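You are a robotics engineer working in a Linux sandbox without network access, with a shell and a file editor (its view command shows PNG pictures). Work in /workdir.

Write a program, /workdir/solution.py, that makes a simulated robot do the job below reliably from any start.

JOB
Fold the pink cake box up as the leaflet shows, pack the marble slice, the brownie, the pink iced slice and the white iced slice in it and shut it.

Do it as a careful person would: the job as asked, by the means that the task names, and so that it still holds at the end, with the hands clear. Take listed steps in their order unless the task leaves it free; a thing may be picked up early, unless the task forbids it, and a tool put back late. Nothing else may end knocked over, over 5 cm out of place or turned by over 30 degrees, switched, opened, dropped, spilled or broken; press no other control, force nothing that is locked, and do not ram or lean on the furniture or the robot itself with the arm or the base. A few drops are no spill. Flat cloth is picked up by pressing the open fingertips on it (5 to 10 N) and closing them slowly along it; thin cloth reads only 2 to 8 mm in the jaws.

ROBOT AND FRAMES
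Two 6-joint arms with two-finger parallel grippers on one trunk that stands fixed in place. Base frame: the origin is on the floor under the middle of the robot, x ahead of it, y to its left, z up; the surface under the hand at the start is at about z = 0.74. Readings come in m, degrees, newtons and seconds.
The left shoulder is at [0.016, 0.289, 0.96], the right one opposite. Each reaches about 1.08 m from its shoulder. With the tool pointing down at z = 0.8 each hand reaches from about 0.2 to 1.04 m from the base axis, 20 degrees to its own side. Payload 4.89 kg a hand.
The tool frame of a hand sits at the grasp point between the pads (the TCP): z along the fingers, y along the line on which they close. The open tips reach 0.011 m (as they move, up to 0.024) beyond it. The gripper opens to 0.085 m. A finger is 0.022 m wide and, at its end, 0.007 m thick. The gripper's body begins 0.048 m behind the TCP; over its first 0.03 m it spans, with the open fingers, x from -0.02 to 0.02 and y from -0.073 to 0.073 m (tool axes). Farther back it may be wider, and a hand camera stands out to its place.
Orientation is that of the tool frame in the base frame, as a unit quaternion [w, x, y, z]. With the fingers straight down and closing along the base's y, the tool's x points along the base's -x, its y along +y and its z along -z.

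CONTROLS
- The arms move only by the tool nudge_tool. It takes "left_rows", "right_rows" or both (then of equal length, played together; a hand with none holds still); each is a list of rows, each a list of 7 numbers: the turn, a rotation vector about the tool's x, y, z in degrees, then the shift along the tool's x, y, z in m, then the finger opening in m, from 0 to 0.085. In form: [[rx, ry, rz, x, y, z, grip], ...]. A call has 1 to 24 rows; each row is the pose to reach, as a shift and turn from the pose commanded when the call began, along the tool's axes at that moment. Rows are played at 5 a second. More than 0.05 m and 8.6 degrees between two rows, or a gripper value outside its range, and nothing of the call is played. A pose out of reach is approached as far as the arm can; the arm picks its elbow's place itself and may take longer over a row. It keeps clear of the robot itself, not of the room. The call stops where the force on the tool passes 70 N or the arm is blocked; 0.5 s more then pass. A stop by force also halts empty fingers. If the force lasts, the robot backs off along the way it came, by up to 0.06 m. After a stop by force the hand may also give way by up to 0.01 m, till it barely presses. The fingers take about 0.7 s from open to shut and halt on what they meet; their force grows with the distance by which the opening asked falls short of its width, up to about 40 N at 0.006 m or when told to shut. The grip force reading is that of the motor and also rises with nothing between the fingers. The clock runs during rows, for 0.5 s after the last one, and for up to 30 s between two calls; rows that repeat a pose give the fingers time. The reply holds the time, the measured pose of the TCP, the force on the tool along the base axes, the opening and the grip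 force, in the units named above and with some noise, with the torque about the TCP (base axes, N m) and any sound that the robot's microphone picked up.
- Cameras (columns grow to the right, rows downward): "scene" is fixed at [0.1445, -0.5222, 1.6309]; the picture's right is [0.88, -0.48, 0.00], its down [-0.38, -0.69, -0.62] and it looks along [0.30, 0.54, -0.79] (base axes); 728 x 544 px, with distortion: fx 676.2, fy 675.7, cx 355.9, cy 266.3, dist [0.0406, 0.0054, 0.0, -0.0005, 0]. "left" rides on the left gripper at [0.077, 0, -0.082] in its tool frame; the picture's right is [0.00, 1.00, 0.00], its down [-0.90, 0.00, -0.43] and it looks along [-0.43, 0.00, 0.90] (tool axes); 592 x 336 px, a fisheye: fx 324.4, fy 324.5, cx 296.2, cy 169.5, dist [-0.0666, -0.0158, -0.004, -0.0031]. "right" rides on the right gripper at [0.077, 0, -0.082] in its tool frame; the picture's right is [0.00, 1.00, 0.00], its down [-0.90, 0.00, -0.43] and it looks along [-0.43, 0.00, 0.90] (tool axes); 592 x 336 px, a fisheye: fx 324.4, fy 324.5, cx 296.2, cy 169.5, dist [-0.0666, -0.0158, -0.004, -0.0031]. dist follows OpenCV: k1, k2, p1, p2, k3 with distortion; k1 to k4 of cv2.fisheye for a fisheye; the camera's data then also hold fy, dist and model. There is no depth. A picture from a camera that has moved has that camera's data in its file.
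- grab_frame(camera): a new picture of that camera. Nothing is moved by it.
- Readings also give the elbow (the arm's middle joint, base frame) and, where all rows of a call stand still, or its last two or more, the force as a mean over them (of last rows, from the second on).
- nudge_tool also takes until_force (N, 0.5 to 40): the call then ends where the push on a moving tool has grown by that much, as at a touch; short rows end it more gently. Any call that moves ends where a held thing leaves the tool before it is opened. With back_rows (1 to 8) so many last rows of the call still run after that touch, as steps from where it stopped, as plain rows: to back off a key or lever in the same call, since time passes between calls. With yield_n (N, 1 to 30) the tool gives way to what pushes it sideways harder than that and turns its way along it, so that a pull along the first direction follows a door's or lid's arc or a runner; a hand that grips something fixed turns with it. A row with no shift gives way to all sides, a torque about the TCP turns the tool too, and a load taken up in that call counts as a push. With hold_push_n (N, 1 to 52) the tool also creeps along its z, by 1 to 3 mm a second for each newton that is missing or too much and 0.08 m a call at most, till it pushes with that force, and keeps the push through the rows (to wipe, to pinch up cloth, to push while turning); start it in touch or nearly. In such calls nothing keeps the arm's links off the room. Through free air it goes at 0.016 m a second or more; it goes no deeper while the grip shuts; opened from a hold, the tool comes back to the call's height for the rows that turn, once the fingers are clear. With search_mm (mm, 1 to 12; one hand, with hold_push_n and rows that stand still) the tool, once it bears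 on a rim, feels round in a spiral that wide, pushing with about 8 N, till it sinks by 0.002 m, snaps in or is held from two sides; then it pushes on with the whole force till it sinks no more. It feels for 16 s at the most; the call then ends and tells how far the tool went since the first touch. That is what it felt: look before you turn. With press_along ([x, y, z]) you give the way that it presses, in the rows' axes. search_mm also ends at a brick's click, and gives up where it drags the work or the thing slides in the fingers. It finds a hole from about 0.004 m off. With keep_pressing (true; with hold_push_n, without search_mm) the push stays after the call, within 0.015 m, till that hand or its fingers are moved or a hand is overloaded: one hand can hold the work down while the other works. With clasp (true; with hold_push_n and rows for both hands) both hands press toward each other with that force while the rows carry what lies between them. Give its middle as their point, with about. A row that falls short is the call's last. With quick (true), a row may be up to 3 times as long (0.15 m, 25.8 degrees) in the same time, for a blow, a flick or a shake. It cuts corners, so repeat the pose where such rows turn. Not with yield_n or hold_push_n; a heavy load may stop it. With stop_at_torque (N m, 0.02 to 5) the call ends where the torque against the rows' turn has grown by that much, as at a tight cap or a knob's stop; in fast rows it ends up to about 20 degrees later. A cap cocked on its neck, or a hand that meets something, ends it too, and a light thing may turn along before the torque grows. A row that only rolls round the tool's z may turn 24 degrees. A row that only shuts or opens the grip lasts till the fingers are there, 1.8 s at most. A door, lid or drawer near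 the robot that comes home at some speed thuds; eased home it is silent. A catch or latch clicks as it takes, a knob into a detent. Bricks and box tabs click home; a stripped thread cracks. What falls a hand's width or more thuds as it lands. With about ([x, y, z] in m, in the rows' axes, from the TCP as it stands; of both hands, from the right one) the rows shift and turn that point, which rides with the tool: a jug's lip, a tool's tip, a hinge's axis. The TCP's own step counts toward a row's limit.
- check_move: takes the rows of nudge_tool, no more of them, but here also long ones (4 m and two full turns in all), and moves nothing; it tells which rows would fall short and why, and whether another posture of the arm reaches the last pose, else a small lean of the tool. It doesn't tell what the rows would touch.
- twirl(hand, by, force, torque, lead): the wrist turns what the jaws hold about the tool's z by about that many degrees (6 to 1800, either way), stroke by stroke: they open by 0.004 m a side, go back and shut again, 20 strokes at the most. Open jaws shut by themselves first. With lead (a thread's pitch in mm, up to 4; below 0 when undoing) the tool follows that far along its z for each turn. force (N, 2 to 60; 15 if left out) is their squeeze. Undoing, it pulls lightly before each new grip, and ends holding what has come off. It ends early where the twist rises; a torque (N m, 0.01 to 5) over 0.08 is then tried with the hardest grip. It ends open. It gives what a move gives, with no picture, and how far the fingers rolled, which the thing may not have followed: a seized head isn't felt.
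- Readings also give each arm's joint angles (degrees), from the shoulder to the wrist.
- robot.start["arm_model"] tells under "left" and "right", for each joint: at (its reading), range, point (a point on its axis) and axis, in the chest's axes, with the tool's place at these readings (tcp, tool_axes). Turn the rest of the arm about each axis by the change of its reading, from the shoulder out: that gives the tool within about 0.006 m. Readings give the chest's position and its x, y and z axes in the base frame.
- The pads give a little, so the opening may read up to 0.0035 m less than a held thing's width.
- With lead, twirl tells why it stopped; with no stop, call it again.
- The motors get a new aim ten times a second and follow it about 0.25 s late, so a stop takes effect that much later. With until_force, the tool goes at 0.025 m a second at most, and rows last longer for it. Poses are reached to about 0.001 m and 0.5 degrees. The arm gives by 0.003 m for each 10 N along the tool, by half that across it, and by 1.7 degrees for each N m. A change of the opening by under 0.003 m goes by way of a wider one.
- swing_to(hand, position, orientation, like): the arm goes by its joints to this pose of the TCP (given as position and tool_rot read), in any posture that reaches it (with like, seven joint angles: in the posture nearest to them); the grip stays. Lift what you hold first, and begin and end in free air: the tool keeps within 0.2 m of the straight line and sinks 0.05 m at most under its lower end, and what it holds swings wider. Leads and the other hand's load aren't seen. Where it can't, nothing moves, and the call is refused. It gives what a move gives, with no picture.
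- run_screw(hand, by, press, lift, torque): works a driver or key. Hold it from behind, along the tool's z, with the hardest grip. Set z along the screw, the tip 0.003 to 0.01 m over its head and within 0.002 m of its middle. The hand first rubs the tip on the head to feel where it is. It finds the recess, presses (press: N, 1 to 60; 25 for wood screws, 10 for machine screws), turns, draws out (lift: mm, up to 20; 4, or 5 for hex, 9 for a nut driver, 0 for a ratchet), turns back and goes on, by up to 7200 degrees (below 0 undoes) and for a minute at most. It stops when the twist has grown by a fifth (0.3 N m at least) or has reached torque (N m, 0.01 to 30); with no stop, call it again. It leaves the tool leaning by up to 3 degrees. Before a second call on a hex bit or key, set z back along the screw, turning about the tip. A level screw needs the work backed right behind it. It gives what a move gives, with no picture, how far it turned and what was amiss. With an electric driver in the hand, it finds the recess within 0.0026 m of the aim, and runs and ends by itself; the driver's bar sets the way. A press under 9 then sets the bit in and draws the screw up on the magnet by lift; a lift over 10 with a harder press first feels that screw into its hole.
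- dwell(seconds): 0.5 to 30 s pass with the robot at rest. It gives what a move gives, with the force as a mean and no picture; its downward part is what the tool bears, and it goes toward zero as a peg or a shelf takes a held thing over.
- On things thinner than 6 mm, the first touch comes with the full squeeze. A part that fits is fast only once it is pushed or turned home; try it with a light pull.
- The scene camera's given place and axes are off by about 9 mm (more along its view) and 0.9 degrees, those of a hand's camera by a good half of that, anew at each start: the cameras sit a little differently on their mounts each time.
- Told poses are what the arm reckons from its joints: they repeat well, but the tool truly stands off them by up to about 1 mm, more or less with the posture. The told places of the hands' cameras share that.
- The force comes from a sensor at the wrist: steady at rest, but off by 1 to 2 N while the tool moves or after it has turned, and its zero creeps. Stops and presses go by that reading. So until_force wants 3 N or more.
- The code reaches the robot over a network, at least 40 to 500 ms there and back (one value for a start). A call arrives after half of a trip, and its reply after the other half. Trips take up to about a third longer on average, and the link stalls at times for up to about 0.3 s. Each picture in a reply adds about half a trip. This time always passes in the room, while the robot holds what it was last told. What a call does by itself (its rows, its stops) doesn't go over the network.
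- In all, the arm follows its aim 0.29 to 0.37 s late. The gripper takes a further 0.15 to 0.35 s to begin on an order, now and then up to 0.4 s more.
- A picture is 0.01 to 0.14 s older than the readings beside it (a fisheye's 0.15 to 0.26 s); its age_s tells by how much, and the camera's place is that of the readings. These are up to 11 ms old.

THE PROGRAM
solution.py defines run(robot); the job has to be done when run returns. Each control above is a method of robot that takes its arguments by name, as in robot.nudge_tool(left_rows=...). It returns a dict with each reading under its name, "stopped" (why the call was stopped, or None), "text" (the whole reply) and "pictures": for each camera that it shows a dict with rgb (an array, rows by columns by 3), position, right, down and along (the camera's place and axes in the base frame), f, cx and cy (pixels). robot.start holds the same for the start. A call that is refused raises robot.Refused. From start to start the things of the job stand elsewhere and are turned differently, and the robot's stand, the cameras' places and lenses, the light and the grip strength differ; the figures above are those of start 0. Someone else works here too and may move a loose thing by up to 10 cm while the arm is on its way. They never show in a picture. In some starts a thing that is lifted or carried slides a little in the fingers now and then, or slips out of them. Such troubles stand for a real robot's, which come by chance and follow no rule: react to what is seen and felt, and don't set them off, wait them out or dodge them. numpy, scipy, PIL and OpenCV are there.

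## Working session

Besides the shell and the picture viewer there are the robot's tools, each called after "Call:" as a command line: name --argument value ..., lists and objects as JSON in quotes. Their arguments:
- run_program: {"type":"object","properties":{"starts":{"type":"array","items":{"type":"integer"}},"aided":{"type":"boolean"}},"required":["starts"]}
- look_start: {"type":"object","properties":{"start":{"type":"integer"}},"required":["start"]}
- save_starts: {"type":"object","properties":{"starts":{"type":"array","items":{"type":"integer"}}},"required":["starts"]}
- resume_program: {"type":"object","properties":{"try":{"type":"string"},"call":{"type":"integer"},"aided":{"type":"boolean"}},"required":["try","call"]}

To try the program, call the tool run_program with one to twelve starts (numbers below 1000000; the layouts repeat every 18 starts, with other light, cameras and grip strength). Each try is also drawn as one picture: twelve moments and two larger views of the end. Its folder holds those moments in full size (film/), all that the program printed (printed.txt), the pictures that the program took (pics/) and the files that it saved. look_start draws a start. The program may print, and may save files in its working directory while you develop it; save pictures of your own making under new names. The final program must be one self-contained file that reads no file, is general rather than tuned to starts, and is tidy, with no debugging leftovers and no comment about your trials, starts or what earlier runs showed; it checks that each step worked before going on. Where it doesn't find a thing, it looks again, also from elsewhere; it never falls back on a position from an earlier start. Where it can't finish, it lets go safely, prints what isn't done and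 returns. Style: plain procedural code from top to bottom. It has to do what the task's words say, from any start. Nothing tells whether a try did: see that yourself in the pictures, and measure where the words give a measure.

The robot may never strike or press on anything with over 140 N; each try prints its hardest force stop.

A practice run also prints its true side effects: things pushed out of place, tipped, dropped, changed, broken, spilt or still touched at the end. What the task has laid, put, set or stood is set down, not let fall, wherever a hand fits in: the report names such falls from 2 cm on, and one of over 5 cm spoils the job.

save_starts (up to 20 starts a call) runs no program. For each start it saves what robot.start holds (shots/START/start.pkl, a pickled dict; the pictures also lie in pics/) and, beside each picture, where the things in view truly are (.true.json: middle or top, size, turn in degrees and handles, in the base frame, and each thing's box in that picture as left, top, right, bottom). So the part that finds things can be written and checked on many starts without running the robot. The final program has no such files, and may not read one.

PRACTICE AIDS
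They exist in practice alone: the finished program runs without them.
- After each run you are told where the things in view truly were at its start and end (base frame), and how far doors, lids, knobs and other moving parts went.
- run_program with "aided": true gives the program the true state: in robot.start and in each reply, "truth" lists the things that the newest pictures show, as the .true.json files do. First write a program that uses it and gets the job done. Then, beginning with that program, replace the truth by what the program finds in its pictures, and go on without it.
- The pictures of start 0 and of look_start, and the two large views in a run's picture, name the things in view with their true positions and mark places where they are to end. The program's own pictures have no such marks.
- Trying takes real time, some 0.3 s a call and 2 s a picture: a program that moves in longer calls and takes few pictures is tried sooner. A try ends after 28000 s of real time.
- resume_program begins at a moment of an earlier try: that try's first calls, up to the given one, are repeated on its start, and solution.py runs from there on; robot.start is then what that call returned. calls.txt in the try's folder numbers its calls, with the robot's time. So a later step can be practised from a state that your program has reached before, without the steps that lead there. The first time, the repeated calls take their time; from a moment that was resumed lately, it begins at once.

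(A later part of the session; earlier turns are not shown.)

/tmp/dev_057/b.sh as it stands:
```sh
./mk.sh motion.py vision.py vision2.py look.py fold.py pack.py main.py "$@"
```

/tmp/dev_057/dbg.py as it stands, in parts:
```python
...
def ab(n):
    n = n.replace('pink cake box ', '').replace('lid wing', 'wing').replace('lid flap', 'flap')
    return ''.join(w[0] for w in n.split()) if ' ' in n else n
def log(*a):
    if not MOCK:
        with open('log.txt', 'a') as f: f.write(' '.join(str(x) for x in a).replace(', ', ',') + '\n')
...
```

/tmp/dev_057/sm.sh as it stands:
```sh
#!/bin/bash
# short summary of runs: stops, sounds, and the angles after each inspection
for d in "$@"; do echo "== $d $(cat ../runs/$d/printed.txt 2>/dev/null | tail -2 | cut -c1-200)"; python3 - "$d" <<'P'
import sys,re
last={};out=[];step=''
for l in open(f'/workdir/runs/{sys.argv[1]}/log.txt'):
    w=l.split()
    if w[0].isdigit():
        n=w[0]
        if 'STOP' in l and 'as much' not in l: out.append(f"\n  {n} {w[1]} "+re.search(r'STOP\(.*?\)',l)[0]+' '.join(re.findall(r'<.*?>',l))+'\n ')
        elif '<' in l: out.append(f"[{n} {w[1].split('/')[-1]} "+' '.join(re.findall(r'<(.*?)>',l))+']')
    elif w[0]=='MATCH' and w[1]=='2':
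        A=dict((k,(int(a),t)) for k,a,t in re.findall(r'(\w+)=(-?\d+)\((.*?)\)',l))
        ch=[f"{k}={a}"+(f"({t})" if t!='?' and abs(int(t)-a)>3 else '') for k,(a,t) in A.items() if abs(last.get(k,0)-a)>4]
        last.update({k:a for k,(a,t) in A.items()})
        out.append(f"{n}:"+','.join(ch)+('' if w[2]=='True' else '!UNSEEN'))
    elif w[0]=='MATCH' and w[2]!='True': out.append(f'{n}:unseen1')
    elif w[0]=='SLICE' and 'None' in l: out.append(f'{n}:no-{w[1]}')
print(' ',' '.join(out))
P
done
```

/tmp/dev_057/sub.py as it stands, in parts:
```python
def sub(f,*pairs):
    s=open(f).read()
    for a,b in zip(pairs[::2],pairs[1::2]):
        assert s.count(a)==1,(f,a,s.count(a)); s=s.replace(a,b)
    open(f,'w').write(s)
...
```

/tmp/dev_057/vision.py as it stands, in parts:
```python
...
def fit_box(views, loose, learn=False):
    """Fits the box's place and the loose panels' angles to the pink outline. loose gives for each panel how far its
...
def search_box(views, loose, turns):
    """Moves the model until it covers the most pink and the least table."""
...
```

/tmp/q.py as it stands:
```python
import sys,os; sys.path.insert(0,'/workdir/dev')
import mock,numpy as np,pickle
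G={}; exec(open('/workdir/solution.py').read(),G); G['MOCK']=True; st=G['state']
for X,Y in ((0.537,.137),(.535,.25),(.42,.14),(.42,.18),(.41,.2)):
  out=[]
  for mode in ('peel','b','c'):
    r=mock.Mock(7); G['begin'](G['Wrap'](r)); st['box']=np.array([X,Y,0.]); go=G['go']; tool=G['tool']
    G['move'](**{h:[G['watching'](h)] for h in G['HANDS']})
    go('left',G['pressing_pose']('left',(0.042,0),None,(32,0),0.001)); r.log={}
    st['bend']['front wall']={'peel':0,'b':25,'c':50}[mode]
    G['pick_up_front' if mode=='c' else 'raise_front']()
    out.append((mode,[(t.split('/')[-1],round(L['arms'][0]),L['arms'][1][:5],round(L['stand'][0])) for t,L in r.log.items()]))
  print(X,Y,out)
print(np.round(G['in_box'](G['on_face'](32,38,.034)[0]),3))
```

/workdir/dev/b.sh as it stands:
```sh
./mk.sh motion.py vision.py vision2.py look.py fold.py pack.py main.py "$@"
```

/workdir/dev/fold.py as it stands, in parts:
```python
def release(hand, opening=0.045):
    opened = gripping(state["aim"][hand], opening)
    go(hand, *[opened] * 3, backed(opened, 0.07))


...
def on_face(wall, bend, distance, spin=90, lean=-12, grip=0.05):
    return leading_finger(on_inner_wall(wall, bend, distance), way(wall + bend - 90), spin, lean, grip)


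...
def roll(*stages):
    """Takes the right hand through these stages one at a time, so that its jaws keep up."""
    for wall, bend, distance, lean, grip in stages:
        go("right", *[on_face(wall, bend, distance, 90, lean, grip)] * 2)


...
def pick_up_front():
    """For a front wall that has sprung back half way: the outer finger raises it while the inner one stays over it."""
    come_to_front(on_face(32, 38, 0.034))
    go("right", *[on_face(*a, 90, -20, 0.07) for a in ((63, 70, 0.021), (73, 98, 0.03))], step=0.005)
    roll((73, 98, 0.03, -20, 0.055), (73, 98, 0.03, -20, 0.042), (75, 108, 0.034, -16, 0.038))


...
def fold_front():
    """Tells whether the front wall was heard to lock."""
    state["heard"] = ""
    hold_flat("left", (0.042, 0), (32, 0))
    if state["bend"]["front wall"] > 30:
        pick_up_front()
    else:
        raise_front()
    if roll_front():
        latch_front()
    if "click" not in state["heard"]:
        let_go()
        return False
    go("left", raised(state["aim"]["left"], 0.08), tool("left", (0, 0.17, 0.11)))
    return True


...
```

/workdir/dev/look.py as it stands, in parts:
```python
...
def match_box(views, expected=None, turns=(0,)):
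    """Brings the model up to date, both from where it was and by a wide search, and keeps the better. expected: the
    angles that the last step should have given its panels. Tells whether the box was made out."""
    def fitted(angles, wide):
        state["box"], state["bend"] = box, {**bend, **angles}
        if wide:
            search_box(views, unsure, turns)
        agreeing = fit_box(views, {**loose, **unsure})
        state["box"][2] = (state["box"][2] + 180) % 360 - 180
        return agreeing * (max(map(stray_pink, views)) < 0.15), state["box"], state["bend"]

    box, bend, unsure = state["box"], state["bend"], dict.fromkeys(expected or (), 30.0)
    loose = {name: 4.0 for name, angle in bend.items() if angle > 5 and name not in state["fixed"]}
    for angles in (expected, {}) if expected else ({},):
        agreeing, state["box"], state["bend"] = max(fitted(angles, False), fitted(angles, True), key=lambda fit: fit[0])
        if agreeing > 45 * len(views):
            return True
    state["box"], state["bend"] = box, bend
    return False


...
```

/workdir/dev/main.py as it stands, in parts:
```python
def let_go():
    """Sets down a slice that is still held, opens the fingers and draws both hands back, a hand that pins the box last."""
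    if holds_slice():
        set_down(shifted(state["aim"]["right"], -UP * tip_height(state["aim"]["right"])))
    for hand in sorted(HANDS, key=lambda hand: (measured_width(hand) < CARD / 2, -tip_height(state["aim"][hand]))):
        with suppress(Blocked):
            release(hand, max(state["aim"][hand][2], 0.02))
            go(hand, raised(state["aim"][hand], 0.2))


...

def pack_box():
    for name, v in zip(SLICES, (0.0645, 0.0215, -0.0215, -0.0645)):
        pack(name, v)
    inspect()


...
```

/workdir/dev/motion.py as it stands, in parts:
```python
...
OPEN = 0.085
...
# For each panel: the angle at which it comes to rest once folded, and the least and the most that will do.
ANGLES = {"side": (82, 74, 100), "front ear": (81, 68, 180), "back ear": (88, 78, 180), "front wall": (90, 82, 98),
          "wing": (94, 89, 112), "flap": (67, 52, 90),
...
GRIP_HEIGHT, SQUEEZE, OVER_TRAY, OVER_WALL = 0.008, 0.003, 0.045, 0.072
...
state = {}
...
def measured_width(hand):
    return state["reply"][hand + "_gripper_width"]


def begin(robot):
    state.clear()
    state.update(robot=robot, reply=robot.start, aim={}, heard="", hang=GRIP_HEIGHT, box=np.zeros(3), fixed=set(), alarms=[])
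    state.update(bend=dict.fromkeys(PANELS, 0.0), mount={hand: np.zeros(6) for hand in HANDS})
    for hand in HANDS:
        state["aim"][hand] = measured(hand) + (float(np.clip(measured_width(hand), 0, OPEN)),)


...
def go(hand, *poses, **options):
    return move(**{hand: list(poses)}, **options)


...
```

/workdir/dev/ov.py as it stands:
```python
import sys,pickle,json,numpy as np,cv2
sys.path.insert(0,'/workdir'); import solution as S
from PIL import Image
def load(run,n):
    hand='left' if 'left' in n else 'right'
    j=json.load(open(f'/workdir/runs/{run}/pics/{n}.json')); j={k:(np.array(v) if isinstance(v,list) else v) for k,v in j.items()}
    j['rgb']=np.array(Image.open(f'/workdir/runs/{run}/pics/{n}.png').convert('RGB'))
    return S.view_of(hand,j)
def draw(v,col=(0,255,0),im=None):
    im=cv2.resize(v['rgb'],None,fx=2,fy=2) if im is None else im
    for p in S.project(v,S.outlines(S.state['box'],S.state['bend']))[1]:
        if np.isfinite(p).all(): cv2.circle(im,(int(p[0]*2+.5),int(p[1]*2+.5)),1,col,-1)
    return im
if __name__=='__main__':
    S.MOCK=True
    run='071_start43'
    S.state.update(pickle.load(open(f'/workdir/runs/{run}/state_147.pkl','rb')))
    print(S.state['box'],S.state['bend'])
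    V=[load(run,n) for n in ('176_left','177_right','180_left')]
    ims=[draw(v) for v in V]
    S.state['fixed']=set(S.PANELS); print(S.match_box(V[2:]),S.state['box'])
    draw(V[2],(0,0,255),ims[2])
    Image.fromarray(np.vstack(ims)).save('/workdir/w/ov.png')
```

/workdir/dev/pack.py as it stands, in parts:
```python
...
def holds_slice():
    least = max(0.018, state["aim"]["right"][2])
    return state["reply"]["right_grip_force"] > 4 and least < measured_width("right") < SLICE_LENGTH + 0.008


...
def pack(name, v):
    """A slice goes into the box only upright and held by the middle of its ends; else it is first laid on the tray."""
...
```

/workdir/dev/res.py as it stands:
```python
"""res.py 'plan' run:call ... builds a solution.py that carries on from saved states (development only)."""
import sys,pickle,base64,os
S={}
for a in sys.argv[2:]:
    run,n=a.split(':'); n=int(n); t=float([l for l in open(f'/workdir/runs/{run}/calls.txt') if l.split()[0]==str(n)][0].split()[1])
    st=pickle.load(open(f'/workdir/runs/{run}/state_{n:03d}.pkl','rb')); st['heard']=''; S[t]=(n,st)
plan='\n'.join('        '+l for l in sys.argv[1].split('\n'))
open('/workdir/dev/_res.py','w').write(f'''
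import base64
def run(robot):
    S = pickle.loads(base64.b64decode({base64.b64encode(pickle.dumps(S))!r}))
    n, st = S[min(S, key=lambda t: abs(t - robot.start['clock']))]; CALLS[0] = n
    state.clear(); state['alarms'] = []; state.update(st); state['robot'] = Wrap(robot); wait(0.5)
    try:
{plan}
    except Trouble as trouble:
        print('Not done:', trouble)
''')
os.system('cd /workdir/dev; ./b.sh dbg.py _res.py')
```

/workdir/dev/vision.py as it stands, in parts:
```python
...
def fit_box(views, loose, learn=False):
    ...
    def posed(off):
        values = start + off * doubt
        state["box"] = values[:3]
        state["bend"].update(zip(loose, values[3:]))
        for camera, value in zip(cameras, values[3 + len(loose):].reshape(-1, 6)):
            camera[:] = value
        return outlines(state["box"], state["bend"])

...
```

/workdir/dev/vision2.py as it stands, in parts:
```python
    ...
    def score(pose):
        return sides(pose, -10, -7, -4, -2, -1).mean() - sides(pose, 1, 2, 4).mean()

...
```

Call:
run_program --starts '[21,27,34]' --aided true

```text
start 21: the program ran to its end; ended at 747 s after 337 calls; force stops 0; side effects: none; picture: runs/075_start21/film.png
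truly, at the start (base frame, m): pink cake box middle [0.478, 0.265, 0.741], turned -61.0 degrees; marble slice middle [0.571, -0.137, 0.755], turned 162.0 degrees; pink cake box inside top [0.479, 0.266, 0.742], turned -61.0 degrees; brownie middle [0.492, -0.111, 0.755], turned 162.0 degrees; pink iced slice middle [0.46, -0.206, 0.755], turned 162.0 degrees; white iced slice middle [0.54, -0.232, 0.755], turned 162.0 degrees; pink cake box right lid wing middle [0.69, 0.254, 0.741], turned to 0.0 degrees (shut 90.0, open 0.0); cake finger tray middle [0.516, -0.171, 0.745], turned 162.0 degrees; pink cake box right back ear middle [0.615, 0.202, 0.741], turned to 0.0 degrees (shut 90.0, open 0.0); pink cake box lid middle [0.634, 0.351, 0.741], turned to 0.0 degrees (shut 90.0, open 0.0); pink cake box back wall middle [0.557, 0.309, 0.741], turned to -0.0 degrees (shut 90.0, open 0.0); pink cake box lid flap middle [0.706, 0.391, 0.741], turned to -0.0 degrees (shut 90.0, open 0.0); box leaflet middle [0.945, 0.286, 0.873], turned -91.0 degrees; pink cake box right side middle [0.536, 0.158, 0.741], turned to -0.0 degrees (shut 90.0, open 0.0); pink cake box left lid wing middle [0.583, 0.451, 0.741], turned to 0.0 degrees (shut 90.0, open 0.0); pink cake box left back ear middle [0.498, 0.415, 0.741], turned to 0.0 degrees (shut 90.0, open 0.0)
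truly, at the end (base frame, m): pink cake box middle [0.421, 0.158, 0.741], turned -90.0 degrees; marble slice middle [0.571, -0.137, 0.755], turned 162.0 degrees; pink cake box inside top [0.422, 0.158, 0.742], turned -90.0 degrees; brownie middle [0.492, -0.111, 0.755], turned 162.0 degrees; pink iced slice middle [0.46, -0.206, 0.755], turned 162.0 degrees; white iced slice middle [0.54, -0.232, 0.755], turned 162.0 degrees; pink cake box left lid wing middle [0.569, 0.248, 0.825], turned to 96.4 degrees (shut 90.0, open 0.0); pink cake box right lid wing middle [0.58, 0.045, 0.809], turned to 0.5 degrees (shut 90.0, open 0.0); pink cake box lid flap middle [0.645, 0.157, 0.855], turned to -0.0 degrees (shut 90.0, open 0.0); pink cake box right back ear middle [0.483, 0.089, 0.767], turned to 89.3 degrees (shut 90.0, open 0.0); pink cake box right side middle [0.42, 0.062, 0.767], turned to 89.1 degrees (shut 90.0, open 0.0); pink cake box lid middle [0.577, 0.158, 0.807], turned to -0.8 degrees (shut 90.0, open 0.0); pink cake box left back ear middle [0.481, 0.226, 0.767], turned to 94.9 degrees (shut 90.0, open 0.0); pink cake box left side middle [0.421, 0.254, 0.767], turned to 89.5 degrees (shut 90.0, open 0.0); pink cake box wall top middle [0.358, 0.158, 0.793], turned to 81.1 degrees (shut 90.0, open 0.0); pink cake box back wall middle [0.506, 0.158, 0.756], turned to 36.0 degrees (shut 90.0, open 0.0)
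truly, parts that move: pink cake box right lid wing turns from 90 (shut) to 0 (open) degrees: 0 at the start, 0 to 0.8 on the way, 0.5 at the end; pink cake box right back ear turns from 90 (shut) to 0 (open) degrees: 0 at the start, -10.2 to 155.9 on the way, 89.3 at the end; pink cake box lid turns from 90 (shut) to 0 (open) degrees: 0 at the start, -0.9 to 11 on the way, -0.8 at the end; pink cake box back wall turns from 90 (shut) to 0 (open) degrees: -0 at the start, -2.4 to 40.6 on the way, 36 at the end; pink cake box lid flap turns from 90 (shut) to 0 (open) degrees: -0 at the start, -0.4 to 1.4 on the way, -0 at the end; pink cake box right side turns from 90 (shut) to 0 (open) degrees: -0 at the start, -0 to 142.7 on the way, 89.1 at the end; pink cake box left lid wing turns from 90 (shut) to 0 (open) degrees: 0 at the start, 0 to 161.2 on the way, 96.4 at the end; pink cake box left back ear turns from 90 (shut) to 0 (open) degrees: 0 at the start, -34 to 162.6 on the way, 94.9 at the end
Stopped: the box could not be taken hold of. Not done: fold the box, pack the slices, shut the box.

start 27: the program ran to its end; ended at 721 s after 332 calls; force stops 0; side effects: none; picture: runs/075_start27/film.png
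truly, at the start (base frame, m): pink cake box middle [0.443, 0.207, 0.741], turned -77.0 degrees; marble slice middle [0.559, -0.074, 0.755], turned 154.0 degrees; pink cake box inside top [0.444, 0.207, 0.742], turned -77.0 degrees; brownie middle [0.483, -0.037, 0.755], turned 154.0 degrees; pink iced slice middle [0.439, -0.127, 0.755], turned 154.0 degrees; white iced slice middle [0.515, -0.164, 0.755], turned 154.0 degrees; pink cake box back wall middle [0.531, 0.228, 0.741], turned to -0.0 degrees (shut 90.0, open 0.0); pink cake box lid middle [0.616, 0.248, 0.741], turned to -0.0 degrees (shut 90.0, open 0.0); pink cake box right lid wing middle [0.645, 0.14, 0.741], turned to 0.0 degrees (shut 90.0, open 0.0); pink cake box right back ear middle [0.558, 0.109, 0.741], turned to 0.0 degrees (shut 90.0, open 0.0); pink cake box lid flap middle [0.696, 0.267, 0.741], turned to -0.0 degrees (shut 90.0, open 0.0); pink cake box left lid wing middle [0.593, 0.358, 0.741], turned to 0.0 degrees (shut 90.0, open 0.0); pink cake box right side middle [0.471, 0.088, 0.741], turned to -0.0 degrees (shut 90.0, open 0.0); pink cake box left back ear middle [0.502, 0.346, 0.741], turned to 0.0 degrees (shut 90.0, open 0.0); pink cake box left side middle [0.415, 0.326, 0.741], turned to -0.0 degrees (shut 90.0, open 0.0); cake finger tray middle [0.499, -0.101, 0.745], turned 154.0 degrees
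truly, at the end (base frame, m): pink cake box middle [0.537, 0.233, 0.741], turned -90.0 degrees; marble slice middle [0.559, -0.074, 0.755], turned 154.0 degrees; pink cake box inside top [0.538, 0.233, 0.742], turned -90.0 degrees; brownie middle [0.483, -0.037, 0.755], turned 154.0 degrees; pink iced slice middle [0.439, -0.127, 0.755], turned 154.0 degrees; white iced slice middle [0.515, -0.164, 0.755], turned 154.0 degrees; pink cake box right back ear middle [0.595, 0.159, 0.771], turned to 98.1 degrees (shut 90.0, open 0.0); pink cake box left back ear middle [0.595, 0.306, 0.771], turned to 99.2 degrees (shut 90.0, open 0.0); pink cake box right side middle [0.536, 0.132, 0.767], turned to 79.6 degrees (shut 90.0, open 0.0); pink cake box left side middle [0.538, 0.334, 0.767], turned to 79.9 degrees (shut 90.0, open 0.0); pink cake box right front ear middle [0.472, 0.162, 0.772], turned to 85.1 degrees (shut 90.0, open 0.0); pink cake box left front ear middle [0.473, 0.305, 0.771], turned to 85.2 degrees (shut 90.0, open 0.0); pink cake box inner wall middle [0.437, 0.234, 0.785], turned to 75.3 degrees (shut 90.0, open 0.0); pink cake box right lid wing middle [0.717, 0.12, 0.747], turned to 0.2 degrees (shut 90.0, open 0.0); pink cake box left lid wing middle [0.718, 0.344, 0.747], turned to -0.0 degrees (shut 90.0, open 0.0); pink cake box back wall middle [0.628, 0.233, 0.743], turned to 3.9 degrees (shut 90.0, open 0.0)
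truly, parts that move: pink cake box back wall turns from 90 (shut) to 0 (open) degrees: -0 at the start, -0 to 18.2 on the way, 3.9 at the end; pink cake box lid turns from 90 (shut) to 0 (open) degrees: -0 at the start, -2.9 to 0.1 on the way, -1.4 at the end; pink cake box right lid wing turns from 90 (shut) to 0 (open) degrees: 0 at the start, 0 to 0.2 on the way, 0.2 at the end; pink cake box right back ear turns from 90 (shut) to 0 (open) degrees: 0 at the start, -27.7 to 166.6 on the way, 98.1 at the end; pink cake box lid flap turns from 90 (shut) to 0 (open) degrees: -0 at the start, -0 to 0.8 on the way, 0.8 at the end; pink cake box left lid wing turns from 90 (shut) to 0 (open) degrees: 0 at the start, -0.1 to 0.5 on the way, -0 at the end; pink cake box right side turns from 90 (shut) to 0 (open) degrees: -0 at the start, -0 to 150 on the way, 79.6 at the end; pink cake box left back ear turns from 90 (shut) to 0 (open) degrees: 0 at the start, -30.5 to 169.7 on the way, 99.2 at the end
Stopped: the front wall did not lock. Not done: fold the box, pack the slices, shut the box.

start 34: the program ran to its end; ended at 478 s after 277 calls; force stops 0; side effects: none; picture: runs/075_start34/film.png
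truly, at the start (base frame, m): pink cake box middle [0.357, 0.141, 0.741], turned -58.0 degrees; marble slice middle [0.343, -0.175, 0.755], turned -115.0 degrees; pink cake box inside top [0.358, 0.142, 0.742], turned -58.0 degrees; brownie middle [0.307, -0.251, 0.755], turned -115.0 degrees; pink iced slice middle [0.397, -0.294, 0.755], turned -115.0 degrees; white iced slice middle [0.433, -0.218, 0.755], turned -115.0 degrees; pink cake box right lid wing middle [0.57, 0.141, 0.741], turned to 0.0 degrees (shut 90.0, open 0.0); pink cake box right back ear middle [0.497, 0.085, 0.741], turned to 0.0 degrees (shut 90.0, open 0.0); pink cake box lid middle [0.508, 0.234, 0.741], turned to -0.0 degrees (shut 90.0, open 0.0); cake finger tray middle [0.37, -0.234, 0.745], turned -115.0 degrees; pink cake box back wall middle [0.434, 0.189, 0.741], turned to -0.0 degrees (shut 90.0, open 0.0); pink cake box right side middle [0.42, 0.037, 0.741], turned to -0.0 degrees (shut 90.0, open 0.0); pink cake box lid flap middle [0.579, 0.278, 0.741], turned to -0.0 degrees (shut 90.0, open 0.0); box leaflet middle [0.851, 0.223, 0.873], turned -92.0 degrees; pink cake box left lid wing middle [0.452, 0.332, 0.741], turned to 0.0 degrees (shut 90.0, open 0.0); pink cake box right front ear middle [0.342, -0.01, 0.741], turned to -0.0 degrees (shut 90.0, open 0.0)
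truly, at the end (base frame, m): pink cake box middle [0.422, 0.14, 0.741], turned -88.0 degrees; marble slice middle [0.343, -0.175, 0.755], turned -115.0 degrees; pink cake box inside top [0.423, 0.14, 0.742], turned -88.0 degrees; brownie middle [0.307, -0.251, 0.755], turned -115.0 degrees; pink iced slice middle [0.397, -0.294, 0.755], turned -115.0 degrees; white iced slice middle [0.433, -0.218, 0.755], turned -115.0 degrees; pink cake box left back ear middle [0.482, 0.216, 0.772], turned to 90.6 degrees (shut 90.0, open 0.0); pink cake box right back ear middle [0.486, 0.072, 0.768], turned to 89.3 degrees (shut 90.0, open 0.0); pink cake box right side middle [0.424, 0.043, 0.767], turned to 87.3 degrees (shut 90.0, open 0.0); pink cake box left side middle [0.419, 0.242, 0.766], turned to 76.7 degrees (shut 90.0, open 0.0); pink cake box inner wall middle [0.334, 0.138, 0.808], turned to 61.3 degrees (shut 90.0, open 0.0); pink cake box left front ear middle [0.352, 0.212, 0.773], turned to 78.0 degrees (shut 90.0, open 0.0); pink cake box right front ear middle [0.359, 0.07, 0.768], turned to 85.7 degrees (shut 90.0, open 0.0); pink cake box wall top middle [0.323, 0.137, 0.784], turned to 5.9 degrees (shut 90.0, open 0.0); pink cake box back wall middle [0.512, 0.142, 0.741], turned to 0.1 degrees (shut 90.0, open 0.0); pink cake box right lid wing middle [0.606, 0.033, 0.741], turned to 0.2 degrees (shut 90.0, open 0.0)
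truly, parts that move: pink cake box right lid wing turns from 90 (shut) to 0 (open) degrees: 0 at the start, 0 to 0.3 on the way, 0.2 at the end; pink cake box right back ear turns from 90 (shut) to 0 (open) degrees: 0 at the start, -25.5 to 157.2 on the way, 89.3 at the end; pink cake box lid turns from 90 (shut) to 0 (open) degrees: -0 at the start, -0.5 to -0 on the way, -0.2 at the end; pink cake box back wall turns from 90 (shut) to 0 (open) degrees: -0 at the start, -0 to 0.4 on the way, 0.1 at the end; pink cake box right side turns from 90 (shut) to 0 (open) degrees: -0 at the start, -0 to 148.2 on the way, 87.3 at the end; pink cake box lid flap turns from 90 (shut) to 0 (open) degrees: -0 at the start, -0 to 0.3 on the way, 0.3 at the end; pink cake box left lid wing turns from 90 (shut) to 0 (open) degrees: 0 at the start, 0 to 0.2 on the way, 0 at the end; pink cake box right front ear turns from 90 (shut) to 0 (open) degrees: -0 at the start, -25.5 to 150.3 on the way, 85.7 at the end
Stopped: the front wall did not lock. Not done: fold the box, pack the slices, shut the box.
```

```bash
cd /workdir/dev; ./sm.sh 075_start21 075_start27 075_start34 | cut -c1-420; awk '$1+0>0{n=$1+0} n>=285&&n<=306' ../runs/075_start21/log.txt | grep -v -E ' pic (left|right) \|$|SAVED' | cut -c1-175
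```

```text
== 075_start21 Stopped: the box could not be taken hold of. Not done: fold the box, pack the slices, shut the box.
  31: 40: 49: 
  BREAK@59 crease/peel 67:ls=20 85:ls=90 
  BREAK@99 fold_side/crease 107:rs=85 
  BREAK@113 fold_ears/fold_ear 121:ls=79,lfe=82,lbe=-16 134:ls=88,lbe=87(96) 
  BREAK@145 fold_ears/fold_ear 153:lbe=98,rs=73,rfe=82,rbe=92 
  BREAK@178 roll_front/roll 186:fw=35(50),wt=83(17),iw=22(73),lbe=104(95),rfe=95(83) 
  200 roll_front/roll STOP(row 2 : the held thing left the tool; the commande)
  
  203 fold_front/roll_front STOP(row 3 : the held thing left the tool; the commande)
  [209 press_down heard: click,click] 217:fw=89,wt=90,iw=90,rs=90,rfe=90 226: 
  BREAK@231 raise_back 239: 255:bw=40(-2) 
  BREAK@260 fold_wing/push_over 268:bw=35,lw=83 277: 289:lw=98 
  BREAK@293 fold_wing/push_over 301:rw=99(0) 309: 317: 325: 333:
== 075_start27 Stopped: the front wall did not lock. Not done: fold the box, pack the slices, shut the box.
  31: 40: 
  BREAK@50 crease/peel 58:ls=18 76:ls=89 
  BREAK@87 crease/peel 95:rs=16 113:rs=90 
  BREAK@124 fold_ears/fold_ear 132:ls=73,lfe=84,lbe=255(92) 145:lfe=91(84),lbe=1(97) 158:lbe=94(101) 
  BREAK@166 fold_ears/fold_ear 174:rs=80,rfe=82,rbe=-14 187:rs=91,rbe=267(95) 200:rbe=91(100) 
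  224 roll_front/roll STOP(row 2 : the held thing left the tool; the commande)
  
  226 roll_front/roll STOP(row 2 : the held thing left the tool; the commande)
  
  BREAK@228 fold_front/roll_front 236:fw=38(51),wt=83(25),iw=21(75) 
  255 let_go/release STOP(row 5 : the held thing left the tool; the commande)
  263:fw=17(46),wt=-18(22),iw=116(75) 272:lfe=85,lbe=107(99),rfe=74(83) 300:wt=36(29),iw=140(75),rs=82,rfe=85,rbe=93(98) 328:fw=22,wt=19(29),iw=86(75)
== 075_start34 Stopped: the front wall did not lock. Not done: fold the box, pack the slices, shut the box.
  31: 40: 49: 58: 
  BREAK@70 fold_side/crease 78:ls=77 
  BREAK@86 crease/peel 94: 112:rs=87 
  BREAK@120 fold_ears/fold_ear 128:ls=70,lfe=78 141:ls=78,lbe=95(91) 
  BREAK@152 fold_ears/fold_ear 160:rs=75,rfe=79,rbe=98(90) 
  BREAK@184 roll_front/roll 
  186 let_go/set_down STOP(row 3 : the held thing left the tool; the commande)
  195:fw=31(50),wt=84(6),iw=59,rfe=97(85) 
  210 roll_front/roll STOP(row 2 : the held thing left the tool; the commande)
  
  212 fold_front/roll_front STOP(row 3 : the held thing left the tool; the commande)
  221: 
  236 roll_front/roll STOP(row 2 : the held thing left the tool; the commande)
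  
  238 fold_front/roll_front STOP(row 3 : the held thing left the tool; the commande)
  247:fw=41(51),wt=74(6),iw=97(61) 
  263 fold_front/roll_front STOP(row 3 : the held thing left the tool; the commande)
  
  264 fold_front/roll_front STOP(row 2 : the held thing left the tool; the commande)
  273:iw=63
285 fold_wing/release t632 R[230.2,-98.9,117.7] g44.8 | box=[1,-1,1]/0/t0 lid=-0
286 inspect t636 L[50.4,100.2,250.7] g84.8 R[49.1,-99.1,248.6] g84.8 |
287 inspect t637 |
   MATCH 2 True [593,593] [0.4205,0.1594,-0.183] true at [0.5,-1.4] fw=90(90) wt=90(81) iw=90(98) bw=35(35) ls=90(90) lw=98(96) lfe=90(90) lbe=104(95) rs=90(89) rfe=90(90) rbe
290 take/pinch t642 L[231.0,99.9,118.2] g44.8 |
   MATCH 1 True [263,263] [0.4201,0.1594,-0.2853] true at [0.9,-1.4] 
292 take/pinch t647 L[191.7,45.0,90.9] g2.0 | box=[0,-1,1]/0/t0 bw=36
293 fold_wing/push_over t650 R[193.2,-134.6,49.0] g0.0 | box=[1,-1,1]/0/t0 lid=-1
   BREAK ('fold_wing','right') fold_wing/push_over
294 let_go/release t653 L[229.3,98.2,117.4] g20.0 |
295 let_go t654 L[228.9,98.0,200.0] g20.0 |
296 let_go/release t657 R[159.8,-175.1,95.5] g20.0 |
297 let_go t659 R[158.8,-175.2,200.5] g20.0 |
298 inspect t662 L[49.8,100.0,250.1] g85.2 R[49.6,-99.9,249.7] g85.2 |
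299 inspect t663 |
   MATCH 2 True [554,554] [0.4206,0.1591,-0.209] true at [0.4,-1.1] fw=90(90) wt=90(81) iw=90(98) bw=36(36) ls=90(90) lw=97(96) lfe=90(90) lbe=104(95) rs=90(89) rw=99(0) rfe=9
302 take/pinch t670 R[102.3,-78.9,131.9] g45.2 |
   MATCH 1 True [305,305] [0.4209,0.1591,-0.2052] true at [0.1,-1.1] 
304 take/pinch t674 R[144.1,-90.7,74.6] g0.0 |
305 pinch/release t678 R[102.2,-79.2,132.1] g44.8 |
306 take/inspect t682 L[49.8,100.2,250.1] g85.2 R[48.4,-99.7,249.3] g84.8 |
```

```bash
cd /workdir/dev; f(){ awk -v a=$2 -v b=$3 '$1+0>0{n=$1+0} n>=a&&n<=b' ../runs/$1/log.txt | grep -v -E ' pic (left|right) \|$|SAVED|MATCH' | sed -E 's/ t[0-9]+ / /; s/ Fl\[[^]]*\]//; s/ box=[^ ]*//; s/STOP\([^)]*\)/LEFT/; s/^([0-9]+) [a-z_]*\//\1 /' | cut -c1-150; }; f 075_start27 242 257; echo; f 075_start34 201 215
```

```text
242 come_to_front R[-156.4,-0.4,57.3] g50.5 |
243 pick_up_front R[-85.1,-0.3,48.5] g70.5 | fw=60 iw=80 wt=28
244 roll R[-78.2,-0.3,51.0] g55.1 Fr[-3,0,-1] | fw=49 iw=75 lfe=86 rfe=86 wt=27
245 roll R[-73.0,-0.3,54.3] g51.3/39N Fr[-3,1,0] | fw=54 iw=76 wt=24
246 roll R[-65.9,-0.7,56.3] g51.3/39N Fr[-7,-2,8] | fw=62 iw=74 lfe=87 ls=87 rfe=87 rs=87 wt=23
247 roll R[-61.8,-0.3,54.6] g51.3/38N Fr[-8,-4,12] | fw=66 iw=75 wt=25
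248 roll R[-56.1,-0.4,54.7] g51.3/39N Fr[-11,-5,25] | fw=71 iw=70 lfe=88 rfe=88 wt=30
249 roll R[-55.3,-0.3,52.4] g51.3/39N Fr[-13,-8,34] | iw=61 wt=42
250 roll R[-58.5,-0.3,50.3] g51.3/40N Fr[-15,-11,41] | fw=67 iw=56 lfe=87 rfe=87 wt=53
251 set_down R[-58.5,-0.2,50.2] g51.3/40N Fr[-15,-10,51] | fw=66 iw=55 wt=54
252 set_down LEFT R[-58.6,0.1,51.3] g51.3/39N Fr[-2,-3,5] | fw=68 iw=77 lfe=88 rfe=88 wt=31
253 set_down R[-58.2,0.2,51.6] g51.3/39N Fr[0,-3,0] | fw=69 iw=78 wt=29
254 set_down R[-56.1,0.1,90.0] g51.3/39N Fr[4,-1,-7] | bw=18 fw=46 iw=83 lfe=85 rbe=99 rfe=85 wt=28
255 release LEFT R[-54.2,0.4,161.8] g31.3 | bw=8 iw=75 lbe=99 lfe=84 lw=1 lid=0 rbe=98
256 release R[-56.5,-0.6,159.7] g31.3 |
257 let_go R[-56.2,0.1,199.3] g31.3 | rfe=83

201 come_to_front R[-155.9,-0.3,57.1] g50.0 |
202 pick_up_front R[-85.5,0.2,49.7] g71.1 Fr[-2,-1,3] | fw=79 iw=81 lfe=100 ls=75 rfe=88 rs=86 wt=8
203 roll R[-75.1,0.0,51.8] g56.3 Fr[0,-1,4] | fw=80 ls=76 rfe=89
204 roll R[-70.2,-0.1,53.6] g43.7/4N Fr[0,-2,7] | fw=79 iw=82 lfe=99 rfe=88
205 roll R[-61.7,-0.2,49.5] g39.2 Fr[1,-1,6] | fw=85 iw=90 lfe=111 ls=84 rfe=89 wt=10
206 roll R[-58.4,0.0,47.0] g37.4 Fr[0,-2,8] | fw=89 iw=97 lfe=116 ls=92 rfe=90 wt=11
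207 roll R[-50.7,-0.0,44.2] g39.2/7N Fr[3,-4,14] | fw=85 iw=101 lfe=109 rfe=89
208 roll R[-48.6,0.3,40.2] g45.1/14N Fr[4,-5,20] | fw=86 iw=106 lfe=108 wt=6
209 roll R[-53.7,1.2,28.0] g44.4/6N Fr[2,1,6] | fw=84 iw=105 lfe=99 ls=90 wt=9
210 roll LEFT R[-54.8,0.6,25.3] g42.7/4N | iw=106 lfe=93 ls=88 rs=87
211 roll R[-55.4,0.5,24.6] g42.3/4N Fr[5,1,6] | lfe=91 wt=10
212 roll_front LEFT R[-57.2,0.7,22.1] g45.5 Fr[0,-1,4] | fw=83 iw=105 lfe=89 ls=87
213 roll_front R[-62.2,0.3,16.7] g52.5 Fr[0,0,4] | fw=80 iw=102 wt=11
214 release R[-62.7,0.3,81.6] g19.9 | fw=55 iw=63 lfe=79 ls=77 rfe=86 wt=6
215 let_go R[-63.0,-0.0,198.9] g19.6 | fw=50 iw=61 lfe=78
```

```bash
cd /workdir/dev; ./b.sh dbg.py; cat > hyp.py <<'EOF'
"""hyp.py RUN...: replays the inspections of runs and prints how the expected and the unchanged hypothesis score."""
import sys,glob,os,re,pickle,copy,numpy as np
from ov import S,load
S.MOCK=True; st=S.state
def cases(run):
    calls=[int(l.split()[0]) for l in open(f'/workdir/runs/{run}/calls.txt') if 'grab_frame' in l]
    F=sorted(glob.glob(f'/workdir/runs/{run}/pics/*.png'),key=lambda f:int(os.path.basename(f).split('_')[0])); F=[os.path.basename(f)[:-4] for f in F if not os.path.basename(f).startswith('000')]
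    P=dict(zip(calls[::-1],F[::-1])); prev=None; steps=[]; hand='left'
    for l in open(f'/workdir/runs/{run}/log.txt'):
        w=l.split()
        if w[0].isdigit():
            steps+=w[1].split('/')
            if w[1].split('/')[-1] in('crease','peel','fold_ear','push_over'): hand='left' if ' L[' in l else 'right' if ' R[' in l else hand
            if 'click' in l: steps.append('click')
        if w[0]=='MATCH': T={k:t for k,a,t in re.findall(r'(\w+)=(-?\d+)\((.*?)\)',l)}
        if w[0]=='SAVED':
            n=int(w[1]); A=S.ANGLES
            e=({hand+' side':82} if 'crease' in steps else {hand+' front ear':81,hand+' back ear':88} if 'fold_ear' in steps else None if 'click' in steps else dict(zip(S.FRONT,(40,35,60))) if 'fold_front' in steps else
               {'back wall':38} if 'raise_back' in steps else {hand+' wing':94} if 'fold_wing' in steps else {'flap':67} if 'fold_flap' in steps else {'back wall':88,'lid':92,'flap':87} if 'shut_lid' in steps else None)
            if e and prev: yield n,pickle.load(open(f'/workdir/runs/{run}/state_{prev:03d}.pkl','rb')),[load(run,P[n-1]),load(run,P[n])],e,T
            prev=n; steps=[]
if __name__=='__main__':
  for run in sys.argv[1:]:
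    print('==',run)
    for n,s0,V,e,T in cases(run):
        out=f'{n} true '+','.join(S.ab(k)+'='+T.get(S.ab(k),'0') for k in e)
        for angles in (e,{}):
            best=[]
            for wide in (0,1):
                st.clear(); st.update(copy.deepcopy(s0)); un=dict.fromkeys(e,30.); loose={k:4. for k,a in st['bend'].items() if a>5 and k not in st['fixed']}; st['bend'].update(angles)
                if wide: S.search_box(V,un,(0,))
                a=S.fit_box(V,{**loose,**un}); best.append('%d/%.2f:'%(a,max(map(S.stray_pink,V)))+','.join('%.0f'%st['bend'][k] for k in e))
            out+=' | '+' '.join(best)
        print(out,flush=True)
EOF
(python3 hyp.py 075_start21 074_start50 > /tmp/h1.txt &  python3 hyp.py 075_start27 075_start34 > /tmp/h2.txt; wait); cat /tmp/h1.txt /tmp/h2.txt
```

```text
== 075_start21
67 true ls=20 | 470/0.15:74 553/0.00:20 | 553/0.00:20 553/0.00:20
85 true ls=89 | 513/0.01:90 513/0.01:90 | 469/0.00:4 513/0.01:90
107 true rs=84 | 546/0.01:85 546/0.01:85 | 432/0.01:6 546/0.01:85
121 true lfe=83,lbe=-16 | 581/0.02:82,88 612/0.00:82,-16 | 613/0.00:-0,-16 612/0.00:82,-16
134 true lfe=83,lbe=96 | 586/0.00:82,87 586/0.00:82,92 | 584/0.00:82,1 589/0.00:83,103
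153 true rfe=82,rbe=90 | 558/0.00:82,94 563/0.00:82,92 | 547/0.00:1,1 563/0.00:82,92
186 true fw=50,wt=17,iw=73 | 753/0.00:35,83,22 753/0.00:35,83,22 | 473/0.00:48,-0,-0 825/0.01:34,-98,2
239 true bw=-0 | 616/0.00:0 616/0.00:0 | 616/0.00:0 616/0.00:0
255 true bw=-2 | 552/0.00:40 552/0.00:40 | 379/0.20:-2 551/0.00:40
268 true lw=82 | 572/0.03:137 589/0.00:83 | 532/0.00:38 588/0.00:83
289 true lw=96 | 593/0.00:98 593/0.00:98 | 593/0.00:98 593/0.00:98
301 true rw=0 | 554/0.07:99 554/0.07:99 | 588/0.00:-0 587/0.00:-0
== 074_start50
58 true ls=? | 578/0.00:85 578/0.00:85 | 472/0.00:7 579/0.00:85
76 true rs=? | 614/0.00:83 615/0.00:83 | 502/0.00:12 615/0.00:83
92 true lfe=?,lbe=? | 589/0.00:80,98 589/0.00:80,97 | 578/0.00:-1,0 589/0.00:80,98
108 true rfe=?,rbe=? | 576/0.00:78,92 573/0.00:79,92 | 554/0.00:-1,0 573/0.00:78,92
173 true bw=? | 544/0.00:39 547/0.00:39 | 544/0.00:39 543/0.00:39
185 true lw=? | 575/0.00:94 575/0.00:94 | 512/0.00:8 573/0.00:94
197 true rw=? | 609/0.00:95 608/0.00:95 | 553/0.00:9 609/0.00:95
211 true flap=? | 601/0.00:70 601/0.00:70 | 600/0.00:70 601/0.00:70
312 true bw=?,lid=?,flap=? | 601/0.00:86,93,87 544/0.00:86,129,87 | 588/0.00:105,73,68 385/0.02:98,114,70
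== 075_start27
58 true ls=19 | 483/0.15:76 557/0.00:18 | 557/0.00:18 557/0.00:18
76 true ls=88 | 511/0.01:89 510/0.01:90 | 470/0.00:5 510/0.01:89
95 true rs=18 | 432/0.15:78 509/0.01:16 | 509/0.01:16 509/0.01:16
113 true rs=88 | 466/0.01:90 467/0.01:90 | 427/0.01:5 467/0.01:90
132 true lfe=84,lbe=92 | 484/0.01:84,255 482/0.01:84,103 | 487/0.01:1,-2 486/0.01:84,100
145 true lfe=84,lbe=97 | 518/0.01:91,1 527/0.01:91,1 | 532/0.01:91,268 526/0.01:91,268
158 true lfe=84,lbe=101 | 549/0.01:91,94 549/0.01:91,94 | 533/0.01:90,-0 544/0.01:91,35
174 true rfe=83,rbe=-12 | 552/0.02:82,88 571/0.00:82,-14 | 572/0.00:-0,-14 572/0.00:82,-14
187 true rfe=83,rbe=95 | 594/0.00:83,267 593/0.00:83,267 | 586/0.00:83,-0 593/0.00:83,267
200 true rfe=83,rbe=100 | 596/0.00:82,91 596/0.00:82,94 | 600/0.00:82,269 600/0.00:82,268
236 true fw=51,wt=25,iw=75 | 762/0.00:38,83,21 763/0.00:38,83,21 | 800/0.00:37,-276,-181 802/0.00:37,-102,3
263 true fw=46,wt=22,iw=75 | 277/0.10:58,52,57 363/0.05:17,-18,116 | 281/0.10:58,56,53 363/0.05:17,-20,118
300 true fw=16,wt=29,iw=75 | 487/0.00:14,39,138 496/0.00:14,36,140 | 495/0.00:13,-24,128 493/0.00:13,8,202
328 true fw=23,wt=29,iw=75 | 492/0.00:22,19,86 490/0.00:22,12,160 | 491/0.00:21,13,160 498/0.00:21,12,198
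== 075_start34
78 true ls=76 | 497/0.00:77 496/0.00:77 | 454/0.00:15 496/0.00:77
94 true rs=0 | 417/0.16:91 498/0.00:0 | 498/0.00:0 498/0.00:0
112 true rs=87 | 460/0.00:87 460/0.00:87 | 418/0.00:6 459/0.00:87
128 true lfe=78,lbe=-1 | 483/0.00:78,-1 485/0.00:78,-2 | 483/0.00:3,-2 492/0.00:78,-3
141 true lfe=78,lbe=91 | 503/0.00:78,95 504/0.00:78,95 | 485/0.00:78,1 504/0.00:78,95
160 true rfe=81,rbe=90 | 581/0.00:79,98 583/0.00:79,98 | 582/0.00:3,1 583/0.00:79,97
195 true fw=50,wt=6,iw=61 | 720/0.00:30,84,61 728/0.00:31,84,59 | 717/0.00:32,-87,-88 791/0.00:30,-90,-2
221 true fw=50,wt=6,iw=61 | 751/0.00:33,85,61 757/0.00:33,85,62 | 754/0.00:33,85,64 750/0.00:33,86,61
247 true fw=51,wt=6,iw=61 | 732/0.00:41,78,62 736/0.00:41,74,97 | 731/0.00:41,78,61 734/0.00:41,74,97
273 true fw=51,wt=6,iw=61 | 748/0.00:41,78,63 748/0.00:41,78,56 | 750/0.00:42,74,94 747/0.00:41,78,69
```

```bash
cd /workdir/dev; cat > /tmp/e.py <<'EOF'
import sys; sys.path.insert(0,'/workdir/dev')
from sub import sub,cut
sub('look.py','''    angles that the last step should have given its panels. Tells whether the box was made out."""
    def fitted(angles, wide):''','''    angles that the last step should have given its panels; the old ones are tried too if these leave pink uncovered.
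    Tells whether the box was made out."""
    def fitted(angles, stray, wide):''','''(max(map(stray_pink, views)) < 0.15)''','''(max(map(stray_pink, views)) < stray)''',
'''    for angles in (expected, {}) if expected else ({},):
        agreeing, state["box"], state["bend"] = max(fitted(angles, False), fitted(angles, True), key=lambda fit: fit[0])
''','''    for guess in ((expected, 0.04), ({}, 0.04), (expected, 0.15), ({}, 0.15)) if expected else (({}, 0.15),):
        agreeing, state["box"], state["bend"] = max(fitted(*guess, False), fitted(*guess, True), key=lambda fit: fit[0])
''')
sub('vision.py','''        state["bend"].update(zip(loose, values[3:]))
        for camera''','''        state["bend"].update(zip(loose, np.clip(values[3:], -40, 150)))
        for camera''')
sub('motion.py','"side": (82, 74, 100)','"side": (84, 80, 100)','''heard="", hang=GRIP_HEIGHT, box=np.zeros(3), fixed=set(), alarms=[])
    state.update(bend=''','''heard="", packing=False, hang=GRIP_HEIGHT, fixed=set(), alarms=[])
    state.update(box=np.zeros(3), bend=''')
sub('fold.py','''    go("right", *[on_face(*a, 90, -20, 0.07) for a in ((63, 70, 0.021), (73, 98, 0.03))], step=0.005)
    roll((73, 98, 0.03, -20, 0.055), (73, 98, 0.03, -20, 0.042), (75, 108, 0.034, -16, 0.038))
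''','''    go("right", *[on_face(wall, bend, distance, 90, lean, 0.037) for wall, bend, distance, lean in
                  ((52, 80, 0.02, -20), (55, 107, 0.03, -26), (65, 108, 0.034, -23), (72, 110, 0.035, -15))], step=0.005)
''','''    if state["bend"]["front wall"] > 30:''','''    if state["bend"]["front wall"] > 27:''')
sub('main.py','''    if holds_slice():
        set_down''','''    if state["packing"] and holds_slice():
        set_down''','''release(hand, max(state["aim"][hand][2], 0.02))''','''release(hand, float(np.clip(measured_width(hand) + 0.008, 0.02, OPEN)))''',
'''def pack_box():
''','''def pack_box():
    state["packing"] = True
''','''        pack(name, v)
''','''        pack(name, v)
    state["packing"] = False
''')
sub('res.py',"state['alarms'] = [];","state.update(alarms=[], packing=False);")
EOF
python3 /tmp/e.py; ./b.sh dbg.py; python3 /tmp/q.py | sed -E "s/\[\('peel'.*\('c',/c/"; grep -h -o -E ' (ls|rs)=[0-9]+' ../runs/07[14]*/log.txt ../runs/05[3-7]*/log.txt 2>/dev/null | cut -d= -f2 | sort -n | uniq -c | tr '\n' ' '; for r in ../runs/07[14]* ../runs/05[3-7]*; do [ -f $r/log.txt ] && awk '/crease/{c=1} c&&/MATCH 2/{c=0; n++; match($0,n==1?/ ls=-?[0-9]+/:/ rs=-?[0-9]+/); printf "%s", substr($0,RSTART,RLENGTH)}' $r/log.txt; done; echo
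python3 res.py 'lock_front()' 072_start43:167 075_start27:236 075_start34:195 075_start21:186
```

```text
0.537 0.137 c [('come_to_front', 60, 'upper', 152), ('pick_up_front', 61, 'upper', 156)])]
0.535 0.25 c [('come_to_front', 24, 'upper', 150), ('pick_up_front', 25, 'upper', 154)])]
0.42 0.14 c [('come_to_front', 44, 'upper', 53), ('pick_up_front', 45, 'upper', 61)])]
0.42 0.18 c [('come_to_front', 17, 'upper', 53), ('pick_up_front', 18, 'upper', 61)])]
0.41 0.2 c [('come_to_front', 1, 'upper', 46), ('pick_up_front', 2, 'upper', 53)])]
[-0.159  0.     0.077]
      5 0       1 16      11 17      16 18      10 19       2 43       9 44      14 45      11 46       2 47       2 69      11 70      21 71      17 72      26 73      27 74      23 75       8 76       8 79      22 80      25 81      27 82     105 83     156 84     123 85      64 86      40 87      40 88      44 89     481 90       5 140      26 141      28 142       5 143 11111111111111111111111111111111111111111111111111111111111111
```

Call:
resume_program --try "075_start27" --call 236 --aided true

```text
start 27: the program ran to its end; ended at 572 s after 27 calls; force stops 0; side effects: none; picture: runs/076_start27/film.png
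truly, at the start (base frame, m): pink cake box middle [0.443, 0.207, 0.741], turned -77.0 degrees; marble slice middle [0.559, -0.074, 0.755], turned 154.0 degrees; pink cake box inside top [0.444, 0.207, 0.742], turned -77.0 degrees; brownie middle [0.483, -0.037, 0.755], turned 154.0 degrees; pink iced slice middle [0.439, -0.127, 0.755], turned 154.0 degrees; white iced slice middle [0.515, -0.164, 0.755], turned 154.0 degrees; pink cake box back wall middle [0.531, 0.228, 0.741], turned to -0.0 degrees (shut 90.0, open 0.0); pink cake box lid middle [0.616, 0.248, 0.741], turned to -0.0 degrees (shut 90.0, open 0.0); pink cake box right lid wing middle [0.645, 0.14, 0.741], turned to 0.0 degrees (shut 90.0, open 0.0); pink cake box right back ear middle [0.558, 0.109, 0.741], turned to 0.0 degrees (shut 90.0, open 0.0); pink cake box lid flap middle [0.696, 0.267, 0.741], turned to -0.0 degrees (shut 90.0, open 0.0); pink cake box left lid wing middle [0.593, 0.358, 0.741], turned to 0.0 degrees (shut 90.0, open 0.0); pink cake box right side middle [0.471, 0.088, 0.741], turned to -0.0 degrees (shut 90.0, open 0.0); pink cake box left back ear middle [0.502, 0.346, 0.741], turned to 0.0 degrees (shut 90.0, open 0.0); pink cake box left side middle [0.415, 0.326, 0.741], turned to -0.0 degrees (shut 90.0, open 0.0); cake finger tray middle [0.499, -0.101, 0.745], turned 154.0 degrees
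truly, at the end (base frame, m): pink cake box middle [0.541, 0.234, 0.741], turned -90.0 degrees; marble slice middle [0.559, -0.074, 0.755], turned 154.0 degrees; pink cake box inside top [0.542, 0.234, 0.742], turned -90.0 degrees; brownie middle [0.483, -0.037, 0.755], turned 154.0 degrees; pink iced slice middle [0.439, -0.127, 0.755], turned 154.0 degrees; white iced slice middle [0.515, -0.164, 0.755], turned 154.0 degrees; pink cake box right back ear middle [0.599, 0.165, 0.767], turned to 99.6 degrees (shut 90.0, open 0.0); pink cake box left back ear middle [0.598, 0.303, 0.767], turned to 100.8 degrees (shut 90.0, open 0.0); pink cake box right side middle [0.541, 0.138, 0.767], turned to 89.6 degrees (shut 90.0, open 0.0); pink cake box left side middle [0.541, 0.33, 0.767], turned to 89.7 degrees (shut 90.0, open 0.0); pink cake box wall top middle [0.478, 0.234, 0.793], turned to 89.8 degrees (shut 90.0, open 0.0); pink cake box inner wall middle [0.481, 0.234, 0.767], turned to 89.4 degrees (shut 90.0, open 0.0); pink cake box front wall middle [0.476, 0.234, 0.767], turned to 89.5 degrees (shut 90.0, open 0.0); pink cake box back wall middle [0.632, 0.234, 0.741], turned to 0.0 degrees (shut 90.0, open 0.0); pink cake box right lid wing middle [0.723, 0.123, 0.741], turned to 0.2 degrees (shut 90.0, open 0.0); pink cake box left lid wing middle [0.722, 0.347, 0.741], turned to 0.6 degrees (shut 90.0, open 0.0)
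truly, parts that move: pink cake box back wall turns from 90 (shut) to 0 (open) degrees: -0 at the start, -0.1 to 0.4 on the way, 0 at the end; pink cake box lid turns from 90 (shut) to 0 (open) degrees: -0 at the start, -0.4 to -0 on the way, -0.2 at the end; pink cake box right lid wing turns from 90 (shut) to 0 (open) degrees: 0 at the start, 0 to 0.2 on the way, 0.2 at the end; pink cake box right back ear turns from 90 (shut) to 0 (open) degrees: 0 at the start, -27.7 to 166.6 on the way, 99.6 at the end; pink cake box lid flap turns from 90 (shut) to 0 (open) degrees: -0 at the start, -0 to 0.3 on the way, 0.3 at the end; pink cake box left lid wing turns from 90 (shut) to 0 (open) degrees: 0 at the start, 0 to 0.6 on the way, 0.6 at the end; pink cake box right side turns from 90 (shut) to 0 (open) degrees: -0 at the start, -0 to 150 on the way, 89.6 at the end; pink cake box left back ear turns from 90 (shut) to 0 (open) degrees: 0 at the start, -30.5 to 169.7 on the way, 100.8 at the end
```

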